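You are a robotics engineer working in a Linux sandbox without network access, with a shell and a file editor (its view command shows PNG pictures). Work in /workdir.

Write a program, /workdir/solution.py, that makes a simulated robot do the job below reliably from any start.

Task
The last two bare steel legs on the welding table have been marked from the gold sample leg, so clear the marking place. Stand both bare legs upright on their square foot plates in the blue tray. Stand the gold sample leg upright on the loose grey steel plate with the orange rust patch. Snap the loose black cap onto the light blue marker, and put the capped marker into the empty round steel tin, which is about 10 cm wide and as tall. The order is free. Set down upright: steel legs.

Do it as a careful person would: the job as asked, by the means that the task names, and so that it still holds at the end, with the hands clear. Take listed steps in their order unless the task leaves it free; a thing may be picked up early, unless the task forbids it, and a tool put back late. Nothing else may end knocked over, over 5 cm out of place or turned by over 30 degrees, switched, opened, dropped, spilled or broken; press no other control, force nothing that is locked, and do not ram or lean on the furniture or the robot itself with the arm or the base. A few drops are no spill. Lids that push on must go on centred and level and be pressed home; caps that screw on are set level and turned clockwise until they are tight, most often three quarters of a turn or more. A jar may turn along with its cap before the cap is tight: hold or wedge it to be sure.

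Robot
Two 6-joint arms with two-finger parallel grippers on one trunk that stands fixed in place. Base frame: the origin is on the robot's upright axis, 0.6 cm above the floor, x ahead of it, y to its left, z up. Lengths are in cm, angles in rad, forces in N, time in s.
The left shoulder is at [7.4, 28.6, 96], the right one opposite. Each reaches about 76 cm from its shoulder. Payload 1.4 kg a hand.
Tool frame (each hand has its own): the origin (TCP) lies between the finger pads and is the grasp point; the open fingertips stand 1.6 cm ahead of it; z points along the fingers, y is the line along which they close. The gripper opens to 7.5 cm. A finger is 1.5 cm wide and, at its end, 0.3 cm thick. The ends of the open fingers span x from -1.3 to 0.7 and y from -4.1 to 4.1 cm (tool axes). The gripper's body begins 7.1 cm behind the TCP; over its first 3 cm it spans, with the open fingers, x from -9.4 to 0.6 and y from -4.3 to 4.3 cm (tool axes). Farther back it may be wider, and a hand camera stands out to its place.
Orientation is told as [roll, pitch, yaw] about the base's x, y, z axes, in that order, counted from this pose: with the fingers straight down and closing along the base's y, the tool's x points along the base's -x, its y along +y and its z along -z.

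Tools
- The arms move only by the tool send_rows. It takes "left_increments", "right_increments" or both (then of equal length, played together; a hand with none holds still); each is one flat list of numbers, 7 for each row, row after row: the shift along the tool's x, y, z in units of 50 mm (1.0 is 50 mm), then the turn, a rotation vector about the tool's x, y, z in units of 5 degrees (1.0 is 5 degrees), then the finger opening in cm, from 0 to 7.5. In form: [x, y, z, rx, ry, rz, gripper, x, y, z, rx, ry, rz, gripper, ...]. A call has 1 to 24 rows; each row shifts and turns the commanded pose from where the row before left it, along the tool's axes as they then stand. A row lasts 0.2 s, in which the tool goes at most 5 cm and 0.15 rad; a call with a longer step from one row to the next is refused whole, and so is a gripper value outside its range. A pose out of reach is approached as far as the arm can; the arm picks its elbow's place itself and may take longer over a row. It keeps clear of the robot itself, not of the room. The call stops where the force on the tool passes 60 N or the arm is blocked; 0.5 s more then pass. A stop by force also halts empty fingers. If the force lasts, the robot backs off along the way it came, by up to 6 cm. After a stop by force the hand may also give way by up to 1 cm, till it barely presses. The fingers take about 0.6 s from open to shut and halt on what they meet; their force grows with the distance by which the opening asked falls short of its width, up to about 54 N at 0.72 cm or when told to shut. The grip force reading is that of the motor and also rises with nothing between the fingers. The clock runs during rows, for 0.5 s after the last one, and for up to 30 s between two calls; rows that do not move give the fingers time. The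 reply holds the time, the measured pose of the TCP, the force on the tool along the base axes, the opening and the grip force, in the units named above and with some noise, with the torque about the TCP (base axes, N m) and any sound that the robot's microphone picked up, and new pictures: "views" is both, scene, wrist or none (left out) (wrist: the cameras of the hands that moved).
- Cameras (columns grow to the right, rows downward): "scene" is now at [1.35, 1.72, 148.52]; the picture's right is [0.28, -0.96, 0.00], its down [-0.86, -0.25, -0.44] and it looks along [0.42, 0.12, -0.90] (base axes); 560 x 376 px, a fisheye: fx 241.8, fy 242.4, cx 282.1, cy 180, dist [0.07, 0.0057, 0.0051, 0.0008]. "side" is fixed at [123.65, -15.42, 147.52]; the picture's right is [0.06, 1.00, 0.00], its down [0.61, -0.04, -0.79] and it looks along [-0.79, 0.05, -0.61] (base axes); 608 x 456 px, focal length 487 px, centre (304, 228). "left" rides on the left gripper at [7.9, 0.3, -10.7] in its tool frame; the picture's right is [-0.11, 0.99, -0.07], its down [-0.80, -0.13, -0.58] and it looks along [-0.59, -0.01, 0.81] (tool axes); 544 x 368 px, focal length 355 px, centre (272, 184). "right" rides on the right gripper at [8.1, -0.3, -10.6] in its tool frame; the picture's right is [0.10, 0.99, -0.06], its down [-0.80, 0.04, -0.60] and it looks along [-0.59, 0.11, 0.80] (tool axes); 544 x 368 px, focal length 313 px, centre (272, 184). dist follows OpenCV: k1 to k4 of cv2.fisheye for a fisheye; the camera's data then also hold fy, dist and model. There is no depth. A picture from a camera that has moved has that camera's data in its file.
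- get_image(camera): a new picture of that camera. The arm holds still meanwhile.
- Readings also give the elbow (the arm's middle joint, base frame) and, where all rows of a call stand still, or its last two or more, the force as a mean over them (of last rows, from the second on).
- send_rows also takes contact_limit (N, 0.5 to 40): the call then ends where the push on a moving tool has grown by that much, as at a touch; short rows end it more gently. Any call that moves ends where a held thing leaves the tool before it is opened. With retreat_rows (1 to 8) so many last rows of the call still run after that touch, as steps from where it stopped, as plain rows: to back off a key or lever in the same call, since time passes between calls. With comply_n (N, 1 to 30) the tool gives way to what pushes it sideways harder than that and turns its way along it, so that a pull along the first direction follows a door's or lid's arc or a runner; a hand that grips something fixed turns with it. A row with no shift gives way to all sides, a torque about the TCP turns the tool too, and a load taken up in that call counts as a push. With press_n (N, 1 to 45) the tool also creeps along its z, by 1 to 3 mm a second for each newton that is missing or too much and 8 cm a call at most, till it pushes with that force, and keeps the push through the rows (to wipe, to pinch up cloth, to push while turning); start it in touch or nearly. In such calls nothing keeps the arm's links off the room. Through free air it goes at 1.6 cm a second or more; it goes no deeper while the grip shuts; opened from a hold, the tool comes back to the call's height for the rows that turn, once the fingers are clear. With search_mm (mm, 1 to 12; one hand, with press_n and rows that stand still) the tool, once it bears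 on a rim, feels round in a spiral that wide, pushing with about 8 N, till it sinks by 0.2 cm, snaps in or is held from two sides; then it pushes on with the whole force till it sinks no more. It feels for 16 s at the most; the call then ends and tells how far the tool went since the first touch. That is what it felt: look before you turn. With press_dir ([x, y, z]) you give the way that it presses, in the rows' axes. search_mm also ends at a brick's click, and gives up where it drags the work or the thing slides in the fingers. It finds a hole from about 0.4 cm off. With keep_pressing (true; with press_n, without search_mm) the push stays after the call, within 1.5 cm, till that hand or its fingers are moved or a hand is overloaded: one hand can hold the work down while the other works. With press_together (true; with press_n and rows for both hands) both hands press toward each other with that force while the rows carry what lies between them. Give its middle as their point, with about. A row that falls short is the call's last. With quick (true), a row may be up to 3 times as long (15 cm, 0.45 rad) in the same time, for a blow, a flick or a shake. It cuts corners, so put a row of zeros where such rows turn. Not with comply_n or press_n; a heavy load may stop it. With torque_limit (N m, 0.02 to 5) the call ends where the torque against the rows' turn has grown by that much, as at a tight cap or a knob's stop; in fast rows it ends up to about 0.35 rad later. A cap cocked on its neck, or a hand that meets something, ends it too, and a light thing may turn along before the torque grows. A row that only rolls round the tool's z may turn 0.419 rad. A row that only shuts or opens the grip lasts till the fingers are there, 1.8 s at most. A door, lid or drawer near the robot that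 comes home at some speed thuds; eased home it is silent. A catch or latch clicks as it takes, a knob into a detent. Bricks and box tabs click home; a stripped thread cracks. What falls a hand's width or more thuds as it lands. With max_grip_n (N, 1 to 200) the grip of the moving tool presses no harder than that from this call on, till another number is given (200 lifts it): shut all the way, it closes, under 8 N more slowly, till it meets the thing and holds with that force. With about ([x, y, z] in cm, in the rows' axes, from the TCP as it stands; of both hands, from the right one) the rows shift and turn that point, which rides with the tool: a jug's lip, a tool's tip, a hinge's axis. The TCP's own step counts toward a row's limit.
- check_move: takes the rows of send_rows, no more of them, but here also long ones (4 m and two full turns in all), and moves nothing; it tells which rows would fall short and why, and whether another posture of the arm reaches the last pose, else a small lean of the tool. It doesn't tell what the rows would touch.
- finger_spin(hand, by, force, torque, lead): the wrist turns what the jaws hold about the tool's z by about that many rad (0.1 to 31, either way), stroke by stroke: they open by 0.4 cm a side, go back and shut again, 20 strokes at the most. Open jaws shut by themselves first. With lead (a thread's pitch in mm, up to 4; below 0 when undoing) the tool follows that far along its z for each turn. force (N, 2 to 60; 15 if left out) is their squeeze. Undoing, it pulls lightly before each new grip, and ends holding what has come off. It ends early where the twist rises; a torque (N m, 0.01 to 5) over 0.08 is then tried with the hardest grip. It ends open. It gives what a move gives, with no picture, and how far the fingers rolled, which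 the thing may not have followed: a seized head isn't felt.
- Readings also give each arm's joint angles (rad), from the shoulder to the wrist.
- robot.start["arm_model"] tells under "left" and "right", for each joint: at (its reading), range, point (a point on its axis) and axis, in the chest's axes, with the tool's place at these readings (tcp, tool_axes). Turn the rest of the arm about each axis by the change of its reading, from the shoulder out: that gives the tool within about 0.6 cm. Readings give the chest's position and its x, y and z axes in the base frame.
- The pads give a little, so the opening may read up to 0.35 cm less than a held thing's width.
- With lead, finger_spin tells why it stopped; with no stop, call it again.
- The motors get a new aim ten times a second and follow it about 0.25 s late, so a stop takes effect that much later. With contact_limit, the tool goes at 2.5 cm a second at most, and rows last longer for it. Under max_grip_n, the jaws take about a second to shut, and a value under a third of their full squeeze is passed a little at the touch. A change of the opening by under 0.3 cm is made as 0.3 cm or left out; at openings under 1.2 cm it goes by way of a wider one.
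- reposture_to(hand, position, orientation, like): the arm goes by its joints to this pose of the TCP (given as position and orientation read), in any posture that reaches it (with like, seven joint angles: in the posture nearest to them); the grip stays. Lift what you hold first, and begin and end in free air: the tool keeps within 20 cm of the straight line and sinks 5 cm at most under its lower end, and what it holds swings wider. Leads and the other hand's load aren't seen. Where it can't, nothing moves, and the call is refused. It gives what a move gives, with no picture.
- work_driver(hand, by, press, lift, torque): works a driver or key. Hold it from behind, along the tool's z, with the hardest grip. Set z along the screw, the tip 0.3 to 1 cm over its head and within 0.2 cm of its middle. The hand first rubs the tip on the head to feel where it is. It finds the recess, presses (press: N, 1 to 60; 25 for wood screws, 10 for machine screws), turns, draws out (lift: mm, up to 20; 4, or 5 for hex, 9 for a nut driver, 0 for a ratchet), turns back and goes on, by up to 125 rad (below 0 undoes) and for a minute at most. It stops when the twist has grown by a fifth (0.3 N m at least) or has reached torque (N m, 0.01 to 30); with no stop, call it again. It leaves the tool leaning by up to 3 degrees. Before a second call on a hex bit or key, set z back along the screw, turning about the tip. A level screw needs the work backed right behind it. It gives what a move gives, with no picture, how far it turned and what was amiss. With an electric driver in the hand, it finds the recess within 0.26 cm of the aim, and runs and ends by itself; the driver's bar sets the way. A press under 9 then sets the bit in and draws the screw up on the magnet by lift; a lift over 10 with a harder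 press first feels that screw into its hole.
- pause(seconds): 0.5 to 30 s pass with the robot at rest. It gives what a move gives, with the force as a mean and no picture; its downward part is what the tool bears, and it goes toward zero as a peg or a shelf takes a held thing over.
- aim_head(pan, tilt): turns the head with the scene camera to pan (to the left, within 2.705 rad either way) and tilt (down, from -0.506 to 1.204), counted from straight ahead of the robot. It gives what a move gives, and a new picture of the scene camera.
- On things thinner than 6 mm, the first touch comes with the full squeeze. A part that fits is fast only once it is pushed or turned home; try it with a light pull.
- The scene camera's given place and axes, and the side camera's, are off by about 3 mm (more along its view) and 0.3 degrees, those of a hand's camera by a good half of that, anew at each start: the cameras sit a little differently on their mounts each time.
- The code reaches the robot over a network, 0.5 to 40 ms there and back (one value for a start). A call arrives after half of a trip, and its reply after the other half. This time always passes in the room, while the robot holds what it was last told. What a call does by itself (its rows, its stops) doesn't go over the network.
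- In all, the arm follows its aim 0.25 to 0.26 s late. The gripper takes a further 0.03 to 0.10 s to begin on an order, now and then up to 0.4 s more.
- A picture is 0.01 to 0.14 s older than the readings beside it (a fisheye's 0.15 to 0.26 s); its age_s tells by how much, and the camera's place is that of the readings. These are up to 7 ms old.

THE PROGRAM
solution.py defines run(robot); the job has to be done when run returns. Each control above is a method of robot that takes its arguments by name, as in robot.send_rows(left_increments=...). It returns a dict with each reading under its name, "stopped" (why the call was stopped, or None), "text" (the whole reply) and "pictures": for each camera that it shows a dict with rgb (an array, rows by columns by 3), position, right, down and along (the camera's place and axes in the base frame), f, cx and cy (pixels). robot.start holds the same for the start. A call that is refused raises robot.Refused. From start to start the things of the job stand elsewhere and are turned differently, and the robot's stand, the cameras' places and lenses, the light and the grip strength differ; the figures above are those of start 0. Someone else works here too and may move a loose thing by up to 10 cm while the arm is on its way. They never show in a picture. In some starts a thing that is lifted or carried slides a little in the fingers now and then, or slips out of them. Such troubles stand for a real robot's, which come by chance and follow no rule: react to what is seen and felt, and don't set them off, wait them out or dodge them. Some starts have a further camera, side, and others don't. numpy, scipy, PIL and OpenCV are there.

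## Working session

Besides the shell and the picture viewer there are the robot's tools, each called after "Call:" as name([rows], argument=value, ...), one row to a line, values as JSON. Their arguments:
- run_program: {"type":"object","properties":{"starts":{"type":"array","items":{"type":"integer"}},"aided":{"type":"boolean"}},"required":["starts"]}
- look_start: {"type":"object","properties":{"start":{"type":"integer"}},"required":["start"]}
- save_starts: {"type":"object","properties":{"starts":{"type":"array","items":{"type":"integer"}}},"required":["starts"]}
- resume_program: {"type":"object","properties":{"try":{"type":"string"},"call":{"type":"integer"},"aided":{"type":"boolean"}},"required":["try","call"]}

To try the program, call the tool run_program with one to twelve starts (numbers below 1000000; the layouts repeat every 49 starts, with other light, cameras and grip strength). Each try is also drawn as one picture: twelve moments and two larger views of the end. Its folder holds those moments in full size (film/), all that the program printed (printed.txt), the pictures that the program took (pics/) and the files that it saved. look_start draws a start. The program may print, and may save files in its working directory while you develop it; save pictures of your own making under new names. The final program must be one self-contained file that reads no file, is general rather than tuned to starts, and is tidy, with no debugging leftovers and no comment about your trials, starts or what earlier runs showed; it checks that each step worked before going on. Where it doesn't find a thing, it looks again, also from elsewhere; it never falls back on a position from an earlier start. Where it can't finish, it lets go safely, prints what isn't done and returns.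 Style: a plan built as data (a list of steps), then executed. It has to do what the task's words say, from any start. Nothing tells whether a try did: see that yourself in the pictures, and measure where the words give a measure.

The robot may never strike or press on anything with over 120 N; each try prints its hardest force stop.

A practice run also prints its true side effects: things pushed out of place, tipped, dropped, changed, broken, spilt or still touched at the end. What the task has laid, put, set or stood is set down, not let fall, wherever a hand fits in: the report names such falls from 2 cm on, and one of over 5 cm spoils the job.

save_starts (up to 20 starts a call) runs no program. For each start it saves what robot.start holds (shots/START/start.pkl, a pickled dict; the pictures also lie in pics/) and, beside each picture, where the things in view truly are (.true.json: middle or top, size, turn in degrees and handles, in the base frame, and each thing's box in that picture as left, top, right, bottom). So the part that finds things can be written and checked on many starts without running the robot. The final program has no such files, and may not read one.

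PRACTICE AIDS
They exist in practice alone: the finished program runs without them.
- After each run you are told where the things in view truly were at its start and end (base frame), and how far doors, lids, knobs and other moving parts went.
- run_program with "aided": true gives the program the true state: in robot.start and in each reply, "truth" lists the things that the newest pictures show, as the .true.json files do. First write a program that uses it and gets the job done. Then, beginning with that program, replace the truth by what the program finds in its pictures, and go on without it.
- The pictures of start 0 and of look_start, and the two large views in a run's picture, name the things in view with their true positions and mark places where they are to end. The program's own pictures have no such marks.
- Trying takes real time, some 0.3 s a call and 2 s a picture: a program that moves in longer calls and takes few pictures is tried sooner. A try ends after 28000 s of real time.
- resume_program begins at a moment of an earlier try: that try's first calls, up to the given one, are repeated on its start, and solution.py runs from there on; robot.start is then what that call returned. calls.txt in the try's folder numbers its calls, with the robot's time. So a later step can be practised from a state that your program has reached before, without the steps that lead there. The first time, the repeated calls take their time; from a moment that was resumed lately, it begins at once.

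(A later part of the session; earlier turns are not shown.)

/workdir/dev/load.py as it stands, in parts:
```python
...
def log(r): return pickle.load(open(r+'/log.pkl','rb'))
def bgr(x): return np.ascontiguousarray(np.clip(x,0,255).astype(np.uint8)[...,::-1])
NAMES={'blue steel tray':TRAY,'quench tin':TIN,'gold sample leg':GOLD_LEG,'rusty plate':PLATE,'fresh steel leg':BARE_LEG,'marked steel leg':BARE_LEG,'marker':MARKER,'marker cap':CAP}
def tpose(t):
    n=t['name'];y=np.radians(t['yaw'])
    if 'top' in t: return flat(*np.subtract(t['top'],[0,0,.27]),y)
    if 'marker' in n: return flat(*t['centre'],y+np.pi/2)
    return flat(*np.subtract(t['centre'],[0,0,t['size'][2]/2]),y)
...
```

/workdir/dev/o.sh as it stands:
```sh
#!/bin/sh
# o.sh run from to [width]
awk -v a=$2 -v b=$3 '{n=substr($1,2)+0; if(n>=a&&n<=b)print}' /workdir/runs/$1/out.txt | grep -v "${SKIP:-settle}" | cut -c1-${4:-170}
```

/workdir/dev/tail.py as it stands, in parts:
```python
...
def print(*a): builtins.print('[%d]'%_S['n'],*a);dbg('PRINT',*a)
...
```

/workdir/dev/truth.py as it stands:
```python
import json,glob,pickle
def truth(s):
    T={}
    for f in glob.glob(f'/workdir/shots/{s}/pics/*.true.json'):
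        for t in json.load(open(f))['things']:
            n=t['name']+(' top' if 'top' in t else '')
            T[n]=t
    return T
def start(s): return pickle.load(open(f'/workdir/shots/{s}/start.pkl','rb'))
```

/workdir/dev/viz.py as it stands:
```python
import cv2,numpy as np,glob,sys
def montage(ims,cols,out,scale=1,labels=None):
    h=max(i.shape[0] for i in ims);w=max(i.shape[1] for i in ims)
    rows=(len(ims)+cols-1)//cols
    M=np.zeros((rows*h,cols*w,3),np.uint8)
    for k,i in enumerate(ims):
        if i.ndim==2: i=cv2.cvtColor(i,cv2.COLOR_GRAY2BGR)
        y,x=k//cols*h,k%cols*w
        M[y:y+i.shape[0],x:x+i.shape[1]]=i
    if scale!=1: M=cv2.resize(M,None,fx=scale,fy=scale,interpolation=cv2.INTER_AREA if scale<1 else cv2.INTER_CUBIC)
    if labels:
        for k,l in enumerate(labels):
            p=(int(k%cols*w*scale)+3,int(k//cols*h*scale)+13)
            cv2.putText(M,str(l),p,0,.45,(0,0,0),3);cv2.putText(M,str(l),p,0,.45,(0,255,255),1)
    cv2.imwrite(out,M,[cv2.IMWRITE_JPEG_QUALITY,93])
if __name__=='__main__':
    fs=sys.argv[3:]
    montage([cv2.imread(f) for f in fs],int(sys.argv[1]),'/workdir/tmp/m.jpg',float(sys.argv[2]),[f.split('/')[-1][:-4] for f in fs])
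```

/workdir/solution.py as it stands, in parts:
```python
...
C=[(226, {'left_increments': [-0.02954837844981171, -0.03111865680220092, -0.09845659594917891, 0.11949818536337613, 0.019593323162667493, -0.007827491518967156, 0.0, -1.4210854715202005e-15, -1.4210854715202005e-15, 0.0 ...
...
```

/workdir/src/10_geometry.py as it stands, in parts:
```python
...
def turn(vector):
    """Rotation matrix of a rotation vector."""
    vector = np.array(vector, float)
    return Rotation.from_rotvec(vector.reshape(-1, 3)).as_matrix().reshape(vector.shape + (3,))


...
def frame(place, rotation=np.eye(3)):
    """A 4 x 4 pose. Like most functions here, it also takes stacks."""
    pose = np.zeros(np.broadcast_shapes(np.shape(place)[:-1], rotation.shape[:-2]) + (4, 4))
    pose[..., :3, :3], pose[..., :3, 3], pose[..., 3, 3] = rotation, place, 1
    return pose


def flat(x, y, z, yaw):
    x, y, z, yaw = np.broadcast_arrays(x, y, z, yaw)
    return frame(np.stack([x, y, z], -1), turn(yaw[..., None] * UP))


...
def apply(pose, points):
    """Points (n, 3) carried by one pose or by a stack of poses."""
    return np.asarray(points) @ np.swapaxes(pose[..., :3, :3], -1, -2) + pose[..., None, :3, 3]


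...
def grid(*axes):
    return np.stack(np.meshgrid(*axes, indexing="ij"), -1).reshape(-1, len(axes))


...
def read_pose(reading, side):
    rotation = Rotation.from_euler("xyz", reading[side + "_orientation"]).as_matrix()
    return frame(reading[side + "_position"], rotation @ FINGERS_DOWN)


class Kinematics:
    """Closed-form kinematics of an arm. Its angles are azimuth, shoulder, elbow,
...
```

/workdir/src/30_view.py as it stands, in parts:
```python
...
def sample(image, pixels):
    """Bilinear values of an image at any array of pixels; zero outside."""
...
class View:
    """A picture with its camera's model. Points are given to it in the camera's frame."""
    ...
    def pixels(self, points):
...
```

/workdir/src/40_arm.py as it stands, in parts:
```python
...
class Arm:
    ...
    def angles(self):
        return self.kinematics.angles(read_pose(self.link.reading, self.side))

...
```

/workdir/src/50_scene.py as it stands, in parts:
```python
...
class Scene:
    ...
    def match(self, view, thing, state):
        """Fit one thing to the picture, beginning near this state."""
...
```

View /workdir/tmp/m.jpg

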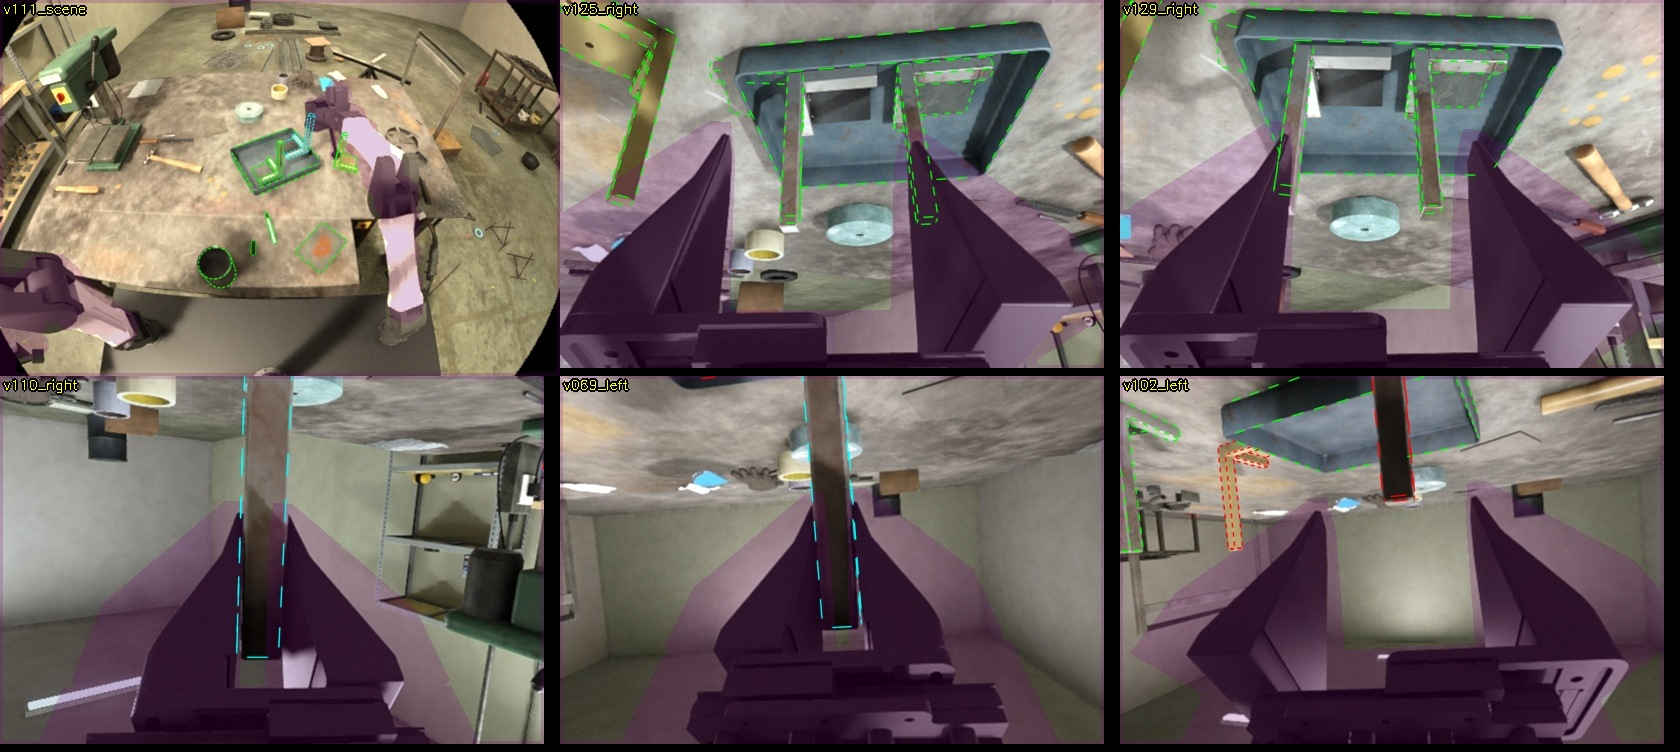

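```bash
cd /workdir && cat > dev/stat.py <<'E'
import re,glob,sys,numpy as np
np.set_printoptions(precision=2,suppress=True,linewidth=200)
R=[]
for f in glob.glob('/workdir/runs/%s_start*/out.txt'%sys.argv[1]):
    for l in open(f):
        m=re.match(r'\[(\d+) \d+\] check (\w+)',l)
        if m:
            for n,s,me,e,a in re.findall(r'(\w+) (\d+)% (-?[\d.]+)!* e([\d.]+)/(-?\d+)',l):
                a=abs(int(a));a=min(a,180-a) if n in('cap','marker') else a
                R.append(('leg' if n in('first','second','gold') else n,'head' if m[2]=='scene' else 'hand',int(s),float(me),float(e),a,f.split('/')[-2],m[1]))
for n in ('leg','tray','plate','tin','marker','cap'):
  for c in ('hand','head'):
    for lo,hi in ((0,40),(40,70),(70,101)):
        g=[r[3] for r in R if r[:2]==(n,c) and lo<=r[2]<hi and r[4]<1.5 and r[5]<8];b=sorted(r[3] for r in R if r[:2]==(n,c) and lo<=r[2]<hi and (r[4]>2.5 or r[5]>20))
        if g: print(n,c,lo,len(g),np.percentile(g,[0,2,10,50]),'bad',len(b),np.array(b[::-1][:7]))
E
python3 dev/stat.py 013; grep -h "seek moved" runs/013_start*/out.txt | wc -l
```

```text
leg hand 0 279 [0.24 0.3  0.38 0.47] bad 17 [0.55 0.52 0.52 0.5  0.48 0.44 0.4 ]
leg hand 40 159 [0.35 0.39 0.42 0.49] bad 32 [0.48 0.33 0.33 0.32 0.29 0.29 0.28]
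leg hand 70 295 [0.38 0.42 0.47 0.54] bad 63 [0.51 0.48 0.47 0.41 0.38 0.37 0.35]
leg head 0 19 [0.2  0.25 0.35 0.45] bad 0 []
leg head 40 11 [0.22 0.25 0.38 0.47] bad 3 [0.48 0.35 0.34]
leg head 70 93 [0.3  0.4  0.43 0.54] bad 6 [0.52 0.44 0.41 0.34 0.3  0.06]
tray hand 0 147 [0.29 0.33 0.35 0.43] bad 0 []
tray hand 40 157 [0.41 0.44 0.47 0.54] bad 0 []
tray hand 70 108 [0.47 0.48 0.52 0.58] bad 0 []
tray head 0 1 [0.53 0.53 0.53 0.53] bad 0 []
tray head 40 16 [0.46 0.47 0.48 0.54] bad 0 []
tray head 70 28 [0.52 0.52 0.53 0.56] bad 1 [0.26]
plate hand 0 19 [0.31 0.36 0.44 0.51] bad 1 [0.33]
plate hand 40 73 [0.44 0.44 0.51 0.57] bad 7 [0.43 0.33 0.32 0.29 0.17 0.14 0.14]
plate hand 70 59 [0.49 0.51 0.59 0.62] bad 5 [0.25 0.23 0.18 0.17 0.16]
plate head 0 1 [0.47 0.47 0.47 0.47] bad 0 []
plate head 40 11 [0.44 0.44 0.46 0.51] bad 0 []
plate head 70 41 [0.45 0.47 0.49 0.54] bad 2 [0.35 0.34]
tin hand 0 45 [0.24 0.31 0.38 0.46] bad 0 []
tin hand 40 43 [0.37 0.37 0.42 0.51] bad 0 []
tin hand 70 34 [0.42 0.43 0.5  0.55] bad 0 []
tin head 0 2 [0.46 0.46 0.46 0.46] bad 0 []
tin head 40 1 [0.52 0.52 0.52 0.52] bad 0 []
tin head 70 52 [0.4  0.41 0.46 0.51] bad 0 []
marker hand 0 33 [0.4  0.41 0.48 0.53] bad 2 [0.13 0.06]
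marker hand 40 49 [0.51 0.51 0.52 0.57] bad 1 [0.1]
marker hand 70 171 [0.53 0.55 0.57 0.63] bad 11 [0.56 0.37 0.26 0.24 0.23 0.2  0.16]
marker head 0 1 [0.47 0.47 0.47 0.47] bad 0 []
marker head 40 2 [0.54 0.54 0.55 0.56] bad 0 []
marker head 70 49 [0.57 0.59 0.63 0.65] bad 0 []
cap hand 40 21 [0.39 0.4  0.43 0.5 ] bad 0 []
cap hand 70 171 [0.43 0.46 0.5  0.57] bad 0 []
cap head 70 31 [0.53 0.54 0.59 0.63] bad 0 []
47
```

```bash
cd /workdir; export SKIP="locate"; dev/o.sh 013_start12 333 352 150 | sed 's/  */ /g'; export SKIP="settle"; dev/o.sh 013_start14 0 140 250 | sed 's/  */ /g' | sed -E 's/(tray|marker|gold|first|second|tin|cap) [0-9]+% [^|]*\|?//g' | cut -c1-100 | tr '\n' ';' | sed 's/  */ /g'; cd runs; python3 ../dev/viz.py 3 1 013_start14/v00*_scene.jpg $(ls 013_start14/v13* | head -2)
```

```text
[333 760] check left z72.0 tray 46% 0.52 e0.5/0 | marker 100% 0.60 e0.4/1 | gold 89% 0.54 e0.5/1 | first 47% 0.41!! e0.5/0 | plate 41% 0.44 e0.5/1 | t
[335 764] check left z72.0 tray 46% 0.52 e0.5/0 | marker 100% 0.61 e0.4/1 | gold 87% 0.55 e0.5/0 | first 46% 0.42 e0.6/0 | plate 41% 0.44 e0.5/0 | tin
[335 764] > take left marker 11
[338 773] check left z72.0 marker 86% 0.59 e0.5/0 | plate 70% 0.59 e0.5/0
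[344 782] left settle -> None at [43.26 -0.42 74.66] htl [-1.99 0.4 -0. ] err [-0.04 -0.01 0.13] lift 0.0 gap 4.00
[347 786] left touch 0.8 -> True at [43.22 -0.4 74.44] htl [-1.99 0.4 -0.01] err [-0.08 0. 0.01] lift 0.0 gap 4.00
[348 788] left fingers 0 -> None at [43.56 -0.8 75.26] htl [-1.99 0.41 0.01] err [ 0.28 -0.36 1.08] lift 0.0 gap 0.00
[350 792] left fingers 4.0 -> None at [43.52 -0.66 74.72] htl [-1.99 0.4 0.01] err [ 0.23 -0.22 0.55] lift 0.0 gap 4.00
[351 794] PRINT snap the cap onto the marker: the fingers missed the marker
[351 794] > cap_marker
[7 21] check scene z71.8 plate 70% 0.34!! e40.5/61 | ;[11 47] check left z72.4 ;[18 72] check right z72.4 plate 54% 0.33!! e40.5/61 | ;[18 72] > locate blue tray;[20 75] check right z72.5 plate 58% 0.32!! e40.5/61;[20 75] > locate marker;[23 85] check right z72.5 plate 33% 0.33!! e40.5/61 | ;[23 85] > locate gold leg;[26 96] check right z72.5 ;[26 96] > locate first bare leg;[31 115] check left z72.5 ;[31 115] > locate second bare leg;[36 134] check right z72.5 plate 50% 0.43 e40.4/54;[36 134] > locate rusty plate;[42 157] check left z72.5 plate 62% 0.14!! e40.4/54 | ;[44 163] check left z72.6 plate 66% 0.14!! e40.4/54;[52 191] check left z72.6 plate 75% 0.17!! e39.4/61 | ;[54 196] check left z72.6 plate 70% 0.25!! e39.4/61;[56 200] check left z72.6 ;[58 204] check left z72.6 ;[60 209] check left z72.6 ;[63 217] check left z72.6 ;[65 222] check left z72.6 ;[68 233] check left z72.6 ;[70 238] check left z72.6 ;[72 244] check left z72.6 ;[74 250] check left z72.6 ;[77 259] check left z72.6 ;[79 264] check left z72.6 ;[82 272] check left z72.6 ;[84 278] check left z72.6 ;[87 287] check left z72.6 ;[87 287] PRINT find the things: the rusty plate is nowhere to be seen;[92 303] check scene z72.5 plate 75% 0.35!! e39.7/61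 | ;[96 317] check left z72.5 ;[103 342] check right z72.6 plate 41% 0.29!! e39.7/61 | ;[103 342] > locate rusty plate;[110 366] check left z72.6 plate 75% 0.18!! e39.7/61 | ;[112 372] check left z72.6 plate 70% 0.16!! e39.7/61;[120 398] check left z72.6 plate 66% 0.17!! e39.5/65 | ;[122 405] check left z72.6 plate 70% 0.23!! e39.5/65;[125 413] check left z72.7 plate 58% 0.58 e0.4/0;[127 418] check left z72.7 plate 100% 0.63 e0.4/0;[127 418] > locate cap;[129 424] check left z72.7 ;[129 424] > locate tin;[138 453] check left z72.6 ;[138 453] > stand first bare leg blue tray;[138 453] > locate blue tray;[140 457] check left z72.6 ;
```

View /workdir/tmp/m.jpg

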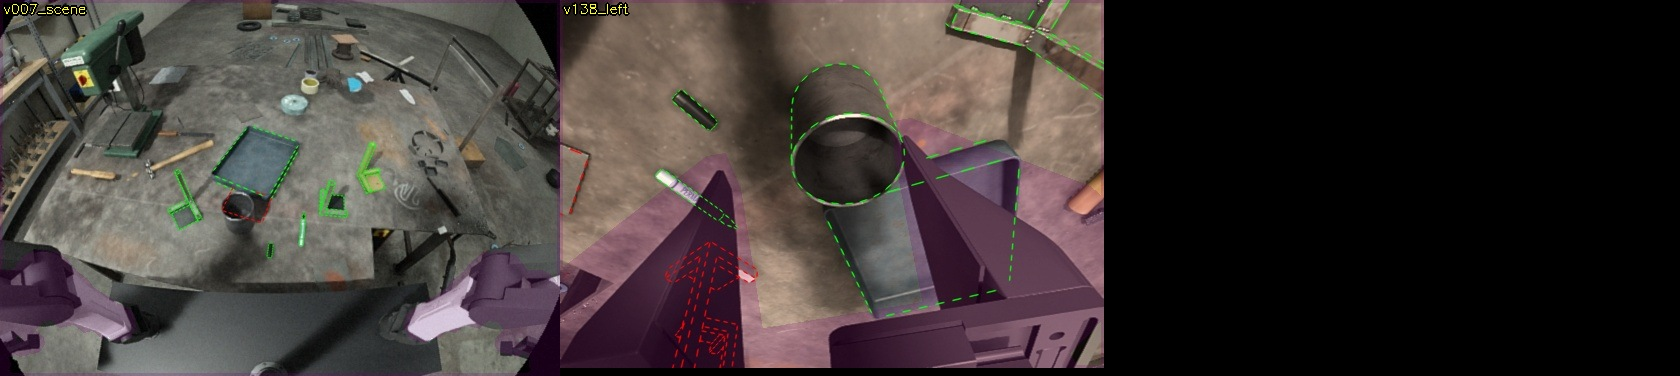

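```bash
cd /workdir; export OPENBLAS_NUM_THREADS=1; grep "touch\|fingers 0" runs/013_start12/out.txt | tail -17 | sed 's/  */ /g' | cut -c1-130; python3 - <<'E'
exec(open('/workdir/dev/load.py').read())
def commands(r):
    L=log(r);st=L[0][2];K={s:Kinematics(st,s) for s in SIDES};C={s:read_pose(st,s) for s in SIDES};out=[]
    for i,(n,k,x) in enumerate(L):
        if n!='send_rows': continue
        (key,v),=k.items();s=key[:-11];A=[]
        for row in np.reshape(v,(-1,7)): C[s]=C[s]@frame(row[:3]*5,turn(row[3:6]*np.radians(5)));A.append(K[s].angles(C[s]))
        if x['stopped']: C[s]=read_pose(x,s)
        out.append((i,s,np.array(A),K[s].angles(read_pose(x,s)),x))
    return K,out
K,o=commands('runs/013_start12')
for i,s,A,a,x in o:
    if 342<=i<=349: print(i,(1000*(a-A[-1])).round(),x[s+'_position'],x[s+'_force'])
K,o=commands('runs/014_start0');prev=None
for i,s,A,a,x in o:
    if i>=18 and i<60 and abs(a-prev).max()>.004: print(i,'moved',(1000*(a-prev)).round(),'err',(1000*(a-A[-1])).round())
    prev=a
E
```

```text
[147 403] left fingers 0 -> None at [49.5 50.23 85.61] htl [0.94 1.05 0. ] err [-0.09 0.02 0.02] lift 0.0 gap 1.59
[165 431] left touch 6.0 -> True at [71.91 16.54 86.53] htl [ 0.28 1.06 -0.01] err [ 0.37 -0.09 0.11] lift 7.9 gap 1.59
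[192 484] left touch 0.8 -> True at [40.25 3.87 74.01] htl [ 0.39 -0.05 -0. ] err [ 0.17 -0.04 0.02] lift 0.0 gap 3.98
[193 486] left fingers 0 -> None at [40.19 3.77 73.83] htl [ 0.39 -0.05 -0. ] err [ 0.14 -0.12 0.03] lift 0.0 gap 1.15
[203 504] left touch 3.0 -> True at [45.02 3.32 73.79] htl [ 1.2 -0.05 -0.01] err [ 0.18 -0.13 0.08] lift 0.0 gap 1.15
[224 546] left touch 0.8 -> True at [32.72 11.99 73.37] htl [0.1 0.25 0. ] err [ 0.01 -0.03 0.08] lift 0.0 gap 4.00
[225 548] left fingers 0 -> None at [32.66 11.93 73.52] htl [0.1 0.25 0. ] err [-0.01 -0.06 0.09] lift 0.0 gap 1.52
[238 571] left touch 0.8 -> True at [49.12 14.05 74.31] htl [-1.94 0.25 -0.01] err [-0.17 -0.03 -0.03] lift 0.0 gap 1.50
[266 625] left touch 3.0 -> True at [37.34 9.33 73.69] htl [0. 0.25 0. ] err [ 0. -0.01 0.12] lift 0.0 gap 1.45
[288 667] left touch 0.8 -> True at [37.37 9.51 73.61] htl [0. 0.4 0. ] err [ 0.05 -0.11 0.08] lift 0.0 gap 4.00
[289 669] left fingers 0 -> None at [37.34 9.54 73.65] htl [0. 0.4 0. ] err [ 0.06 -0.02 0.06] lift 0.0 gap 1.54
[304 694] left touch 0.8 -> True at [49.43 13.54 74.11] htl [-1.98 0.4 0. ] err [ 0. -0.05 0.14] lift 0.0 gap 1.50
[325 740] left touch 3.0 -> True at [37.14 9.3 74.26] htl [0. 0.4 0. ] err [-0.03 -0.04 0.11] lift 0.0 gap 1.40
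[347 786] left touch 0.8 -> True at [43.22 -0.4 74.44] htl [-1.99 0.4 -0.01] err [-0.08 0. 0.01] lift 0.0 gap 4.00
[348 788] left fingers 0 -> None at [43.56 -0.8 75.26] htl [-1.99 0.41 0.01] err [ 0.28 -0.36 1.08] lift 0.0 gap 0.00
[370 831] left touch 0.8 -> True at [43.47 -0.32 74.77] htl [-1.99 0.4 0. ] err [0.14 0.06 0.31] lift 0.0 gap 4.00
[371 833] left fingers 0 -> None at [43.49 -0.45 74.53] htl [-1.99 0.4 0. ] err [ 0.18 -0.05 0.41] lift 0.0 gap 0.00
342 [ 2. -4. -5.  7.  2. -2.] [43.72, -1.73, 75.48] [0.7, 0.3, -0.2]
343 [ 1. -3. -5.  1.  2. -1.] [43.8, -1.81, 75.44] [-3.1, 2.3, 1.1]
344 [-0. -4.  1.  2. -1. -0.] [43.54, -1.77, 75.33] [-2.0, 1.0, -0.5]
345 [-0. -8.  0.  3. -2. -0.] [43.63, -1.85, 75.18] [-4.8, 2.4, 0.1]
346 [ -1. -10. -10.   2.   1.  -6.] [43.95, -2.09, 75.13] [5.5, -3.8, -0.5]
347 [-2.  2. -5.  8.  3. -4.] [43.5, -1.76, 75.1] [-1.3, 1.5, -0.8]
348 [ -2. -20.  -8.  10.  -2.  -4.] [43.84, -2.12, 76.21] [-0.6, 1.8, 2.1]
349 [ -2. -12.  -0.   0.   2.  -4.] [43.73, -1.96, 75.69] [-5.0, 4.5, 0.7]
19 moved [ 0. -1. -0. -5. -0. -0.] err [-1. 48. 30. 79.  8. -9.]
20 moved [  0. -32. -55. 108.   4.   0.] err [-1. 60. 31. 89. 12. -9.]
26 moved [-0. -4.  2. -9. -0. -3.] err [ -0.  63.  37.  90.  11. -10.]
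45 moved [ -0. -41. -75.  94.   1.  -1.] err [ -0.  57.  35.  86.  13. -12.]
47 moved [  77. -171.  266.  -64.  -48.   65.] err [  0.  56.  33.  89.  16. -10.]
49 moved [ -79.  162. -263.   72.   46.  -62.] err [-2. 48. 38. 94. 10. -9.]
50 moved [  2.  35.  59. -89.   0.   0.] err [ -1.  50.  26. 108.  11.  -8.]
52 moved [ -1. -17. -64.  89.  -1.   0.] err [-2. 65. 33. 95.  9. -8.]
54 moved [  77. -179.  264.  -68.  -42.   61.] err [ -1.  57.  29.  93.  19. -11.]
56 moved [ -76.  163. -262.   66.   40.  -61.] err [-0. 50. 36. 92.  7. -9.]
57 moved [  1.  30.  69. -98.   1.  -0.] err [ 0. 48. 34. 97.  8. -9.]
59 moved [  0. -14. -73.  98.   1.   1.] err [ 1. 66. 31. 93. 10. -8.]
```

```bash
cd /workdir; export OPENBLAS_NUM_THREADS=1; python3 - <<'E'
exec(open('/workdir/dev/load.py').read())
from collections import Counter
C=Counter();out=[]
for s in sorted(int(d) for d in os.listdir('shots')):
    T=truth(s);P={t['name']:tpose(t) for t in T.values() if t['name'] in NAMES}
    hull=cv2.convexHull(np.float32([p[:2,3] for p in P.values()]))
    for t in T.values():
        if t['name'] in NAMES or 'size' not in t or 'centre' not in t: continue
        C[t['name']]+=1
        if t['centre'][2]<70: continue
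        z=np.array(t['size']);pts=apply(flat(*t['centre'],np.radians(t['yaw'])),grid(np.linspace(-.5,.5,9)*z[0],np.linspace(-.5,.5,9)*z[1],[0]))[:,:2]
        d=min(-cv2.pointPolygonTest(hull,tuple(map(float,p)),True) for p in pts)
        if d<11: out.append((t['name'],round(d,1),s,z.tolist()))
print(C)
for n in {o[0] for o in out}: print(n,[o[3] for o in out if o[0]==n][0],sorted(o[1:3] for o in out if o[0]==n))
E
```

```text
Counter({'slotted angle iron': 2, 'welding torch': 2, 'electrode stub': 1})
```

```bash
cd /workdir; export OPENBLAS_NUM_THREADS=1; python3 - <<'E'
exec(open('/workdir/dev/load.py').read())
# top-down rectified views from the side (or scene) camera with hull
ims=[];lab=[]
S=sorted(int(d) for d in os.listdir('shots'))
for s in S:
    st=start(s)
    if 'side' not in st['pictures'] or s%49 in [l%49 for l in lab]: continue
    T=truth(s);P={t['name']:tpose(t) for t in T.values() if t['name'] in NAMES}
    if len(P)<8: continue
    p=st['pictures']['side'];v=View('side',p);c=np.mean([q[:3,3] for q in P.values()],0)
    g=grid(c[0]+np.arange(45,-40,-.5),c[1]+np.arange(60,-55,-.5),[P['quench tin'][2,3]])
    im=sample(bgr(p['rgb']),v.pixels(apply(inv(v.told_pose),g))).reshape(170,230,3).copy()
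    h=cv2.convexHull(np.int32([((c[1]+60-q[1,3])*2,(c[0]+45-q[0,3])*2) for q in P.values()]));cv2.polylines(im,[h],True,(0,255,0))
    ims.append(im);lab.append(s)
print(len(ims));montage(ims,7,'tmp/m.jpg',1,lab)
E
```

```text
49
```

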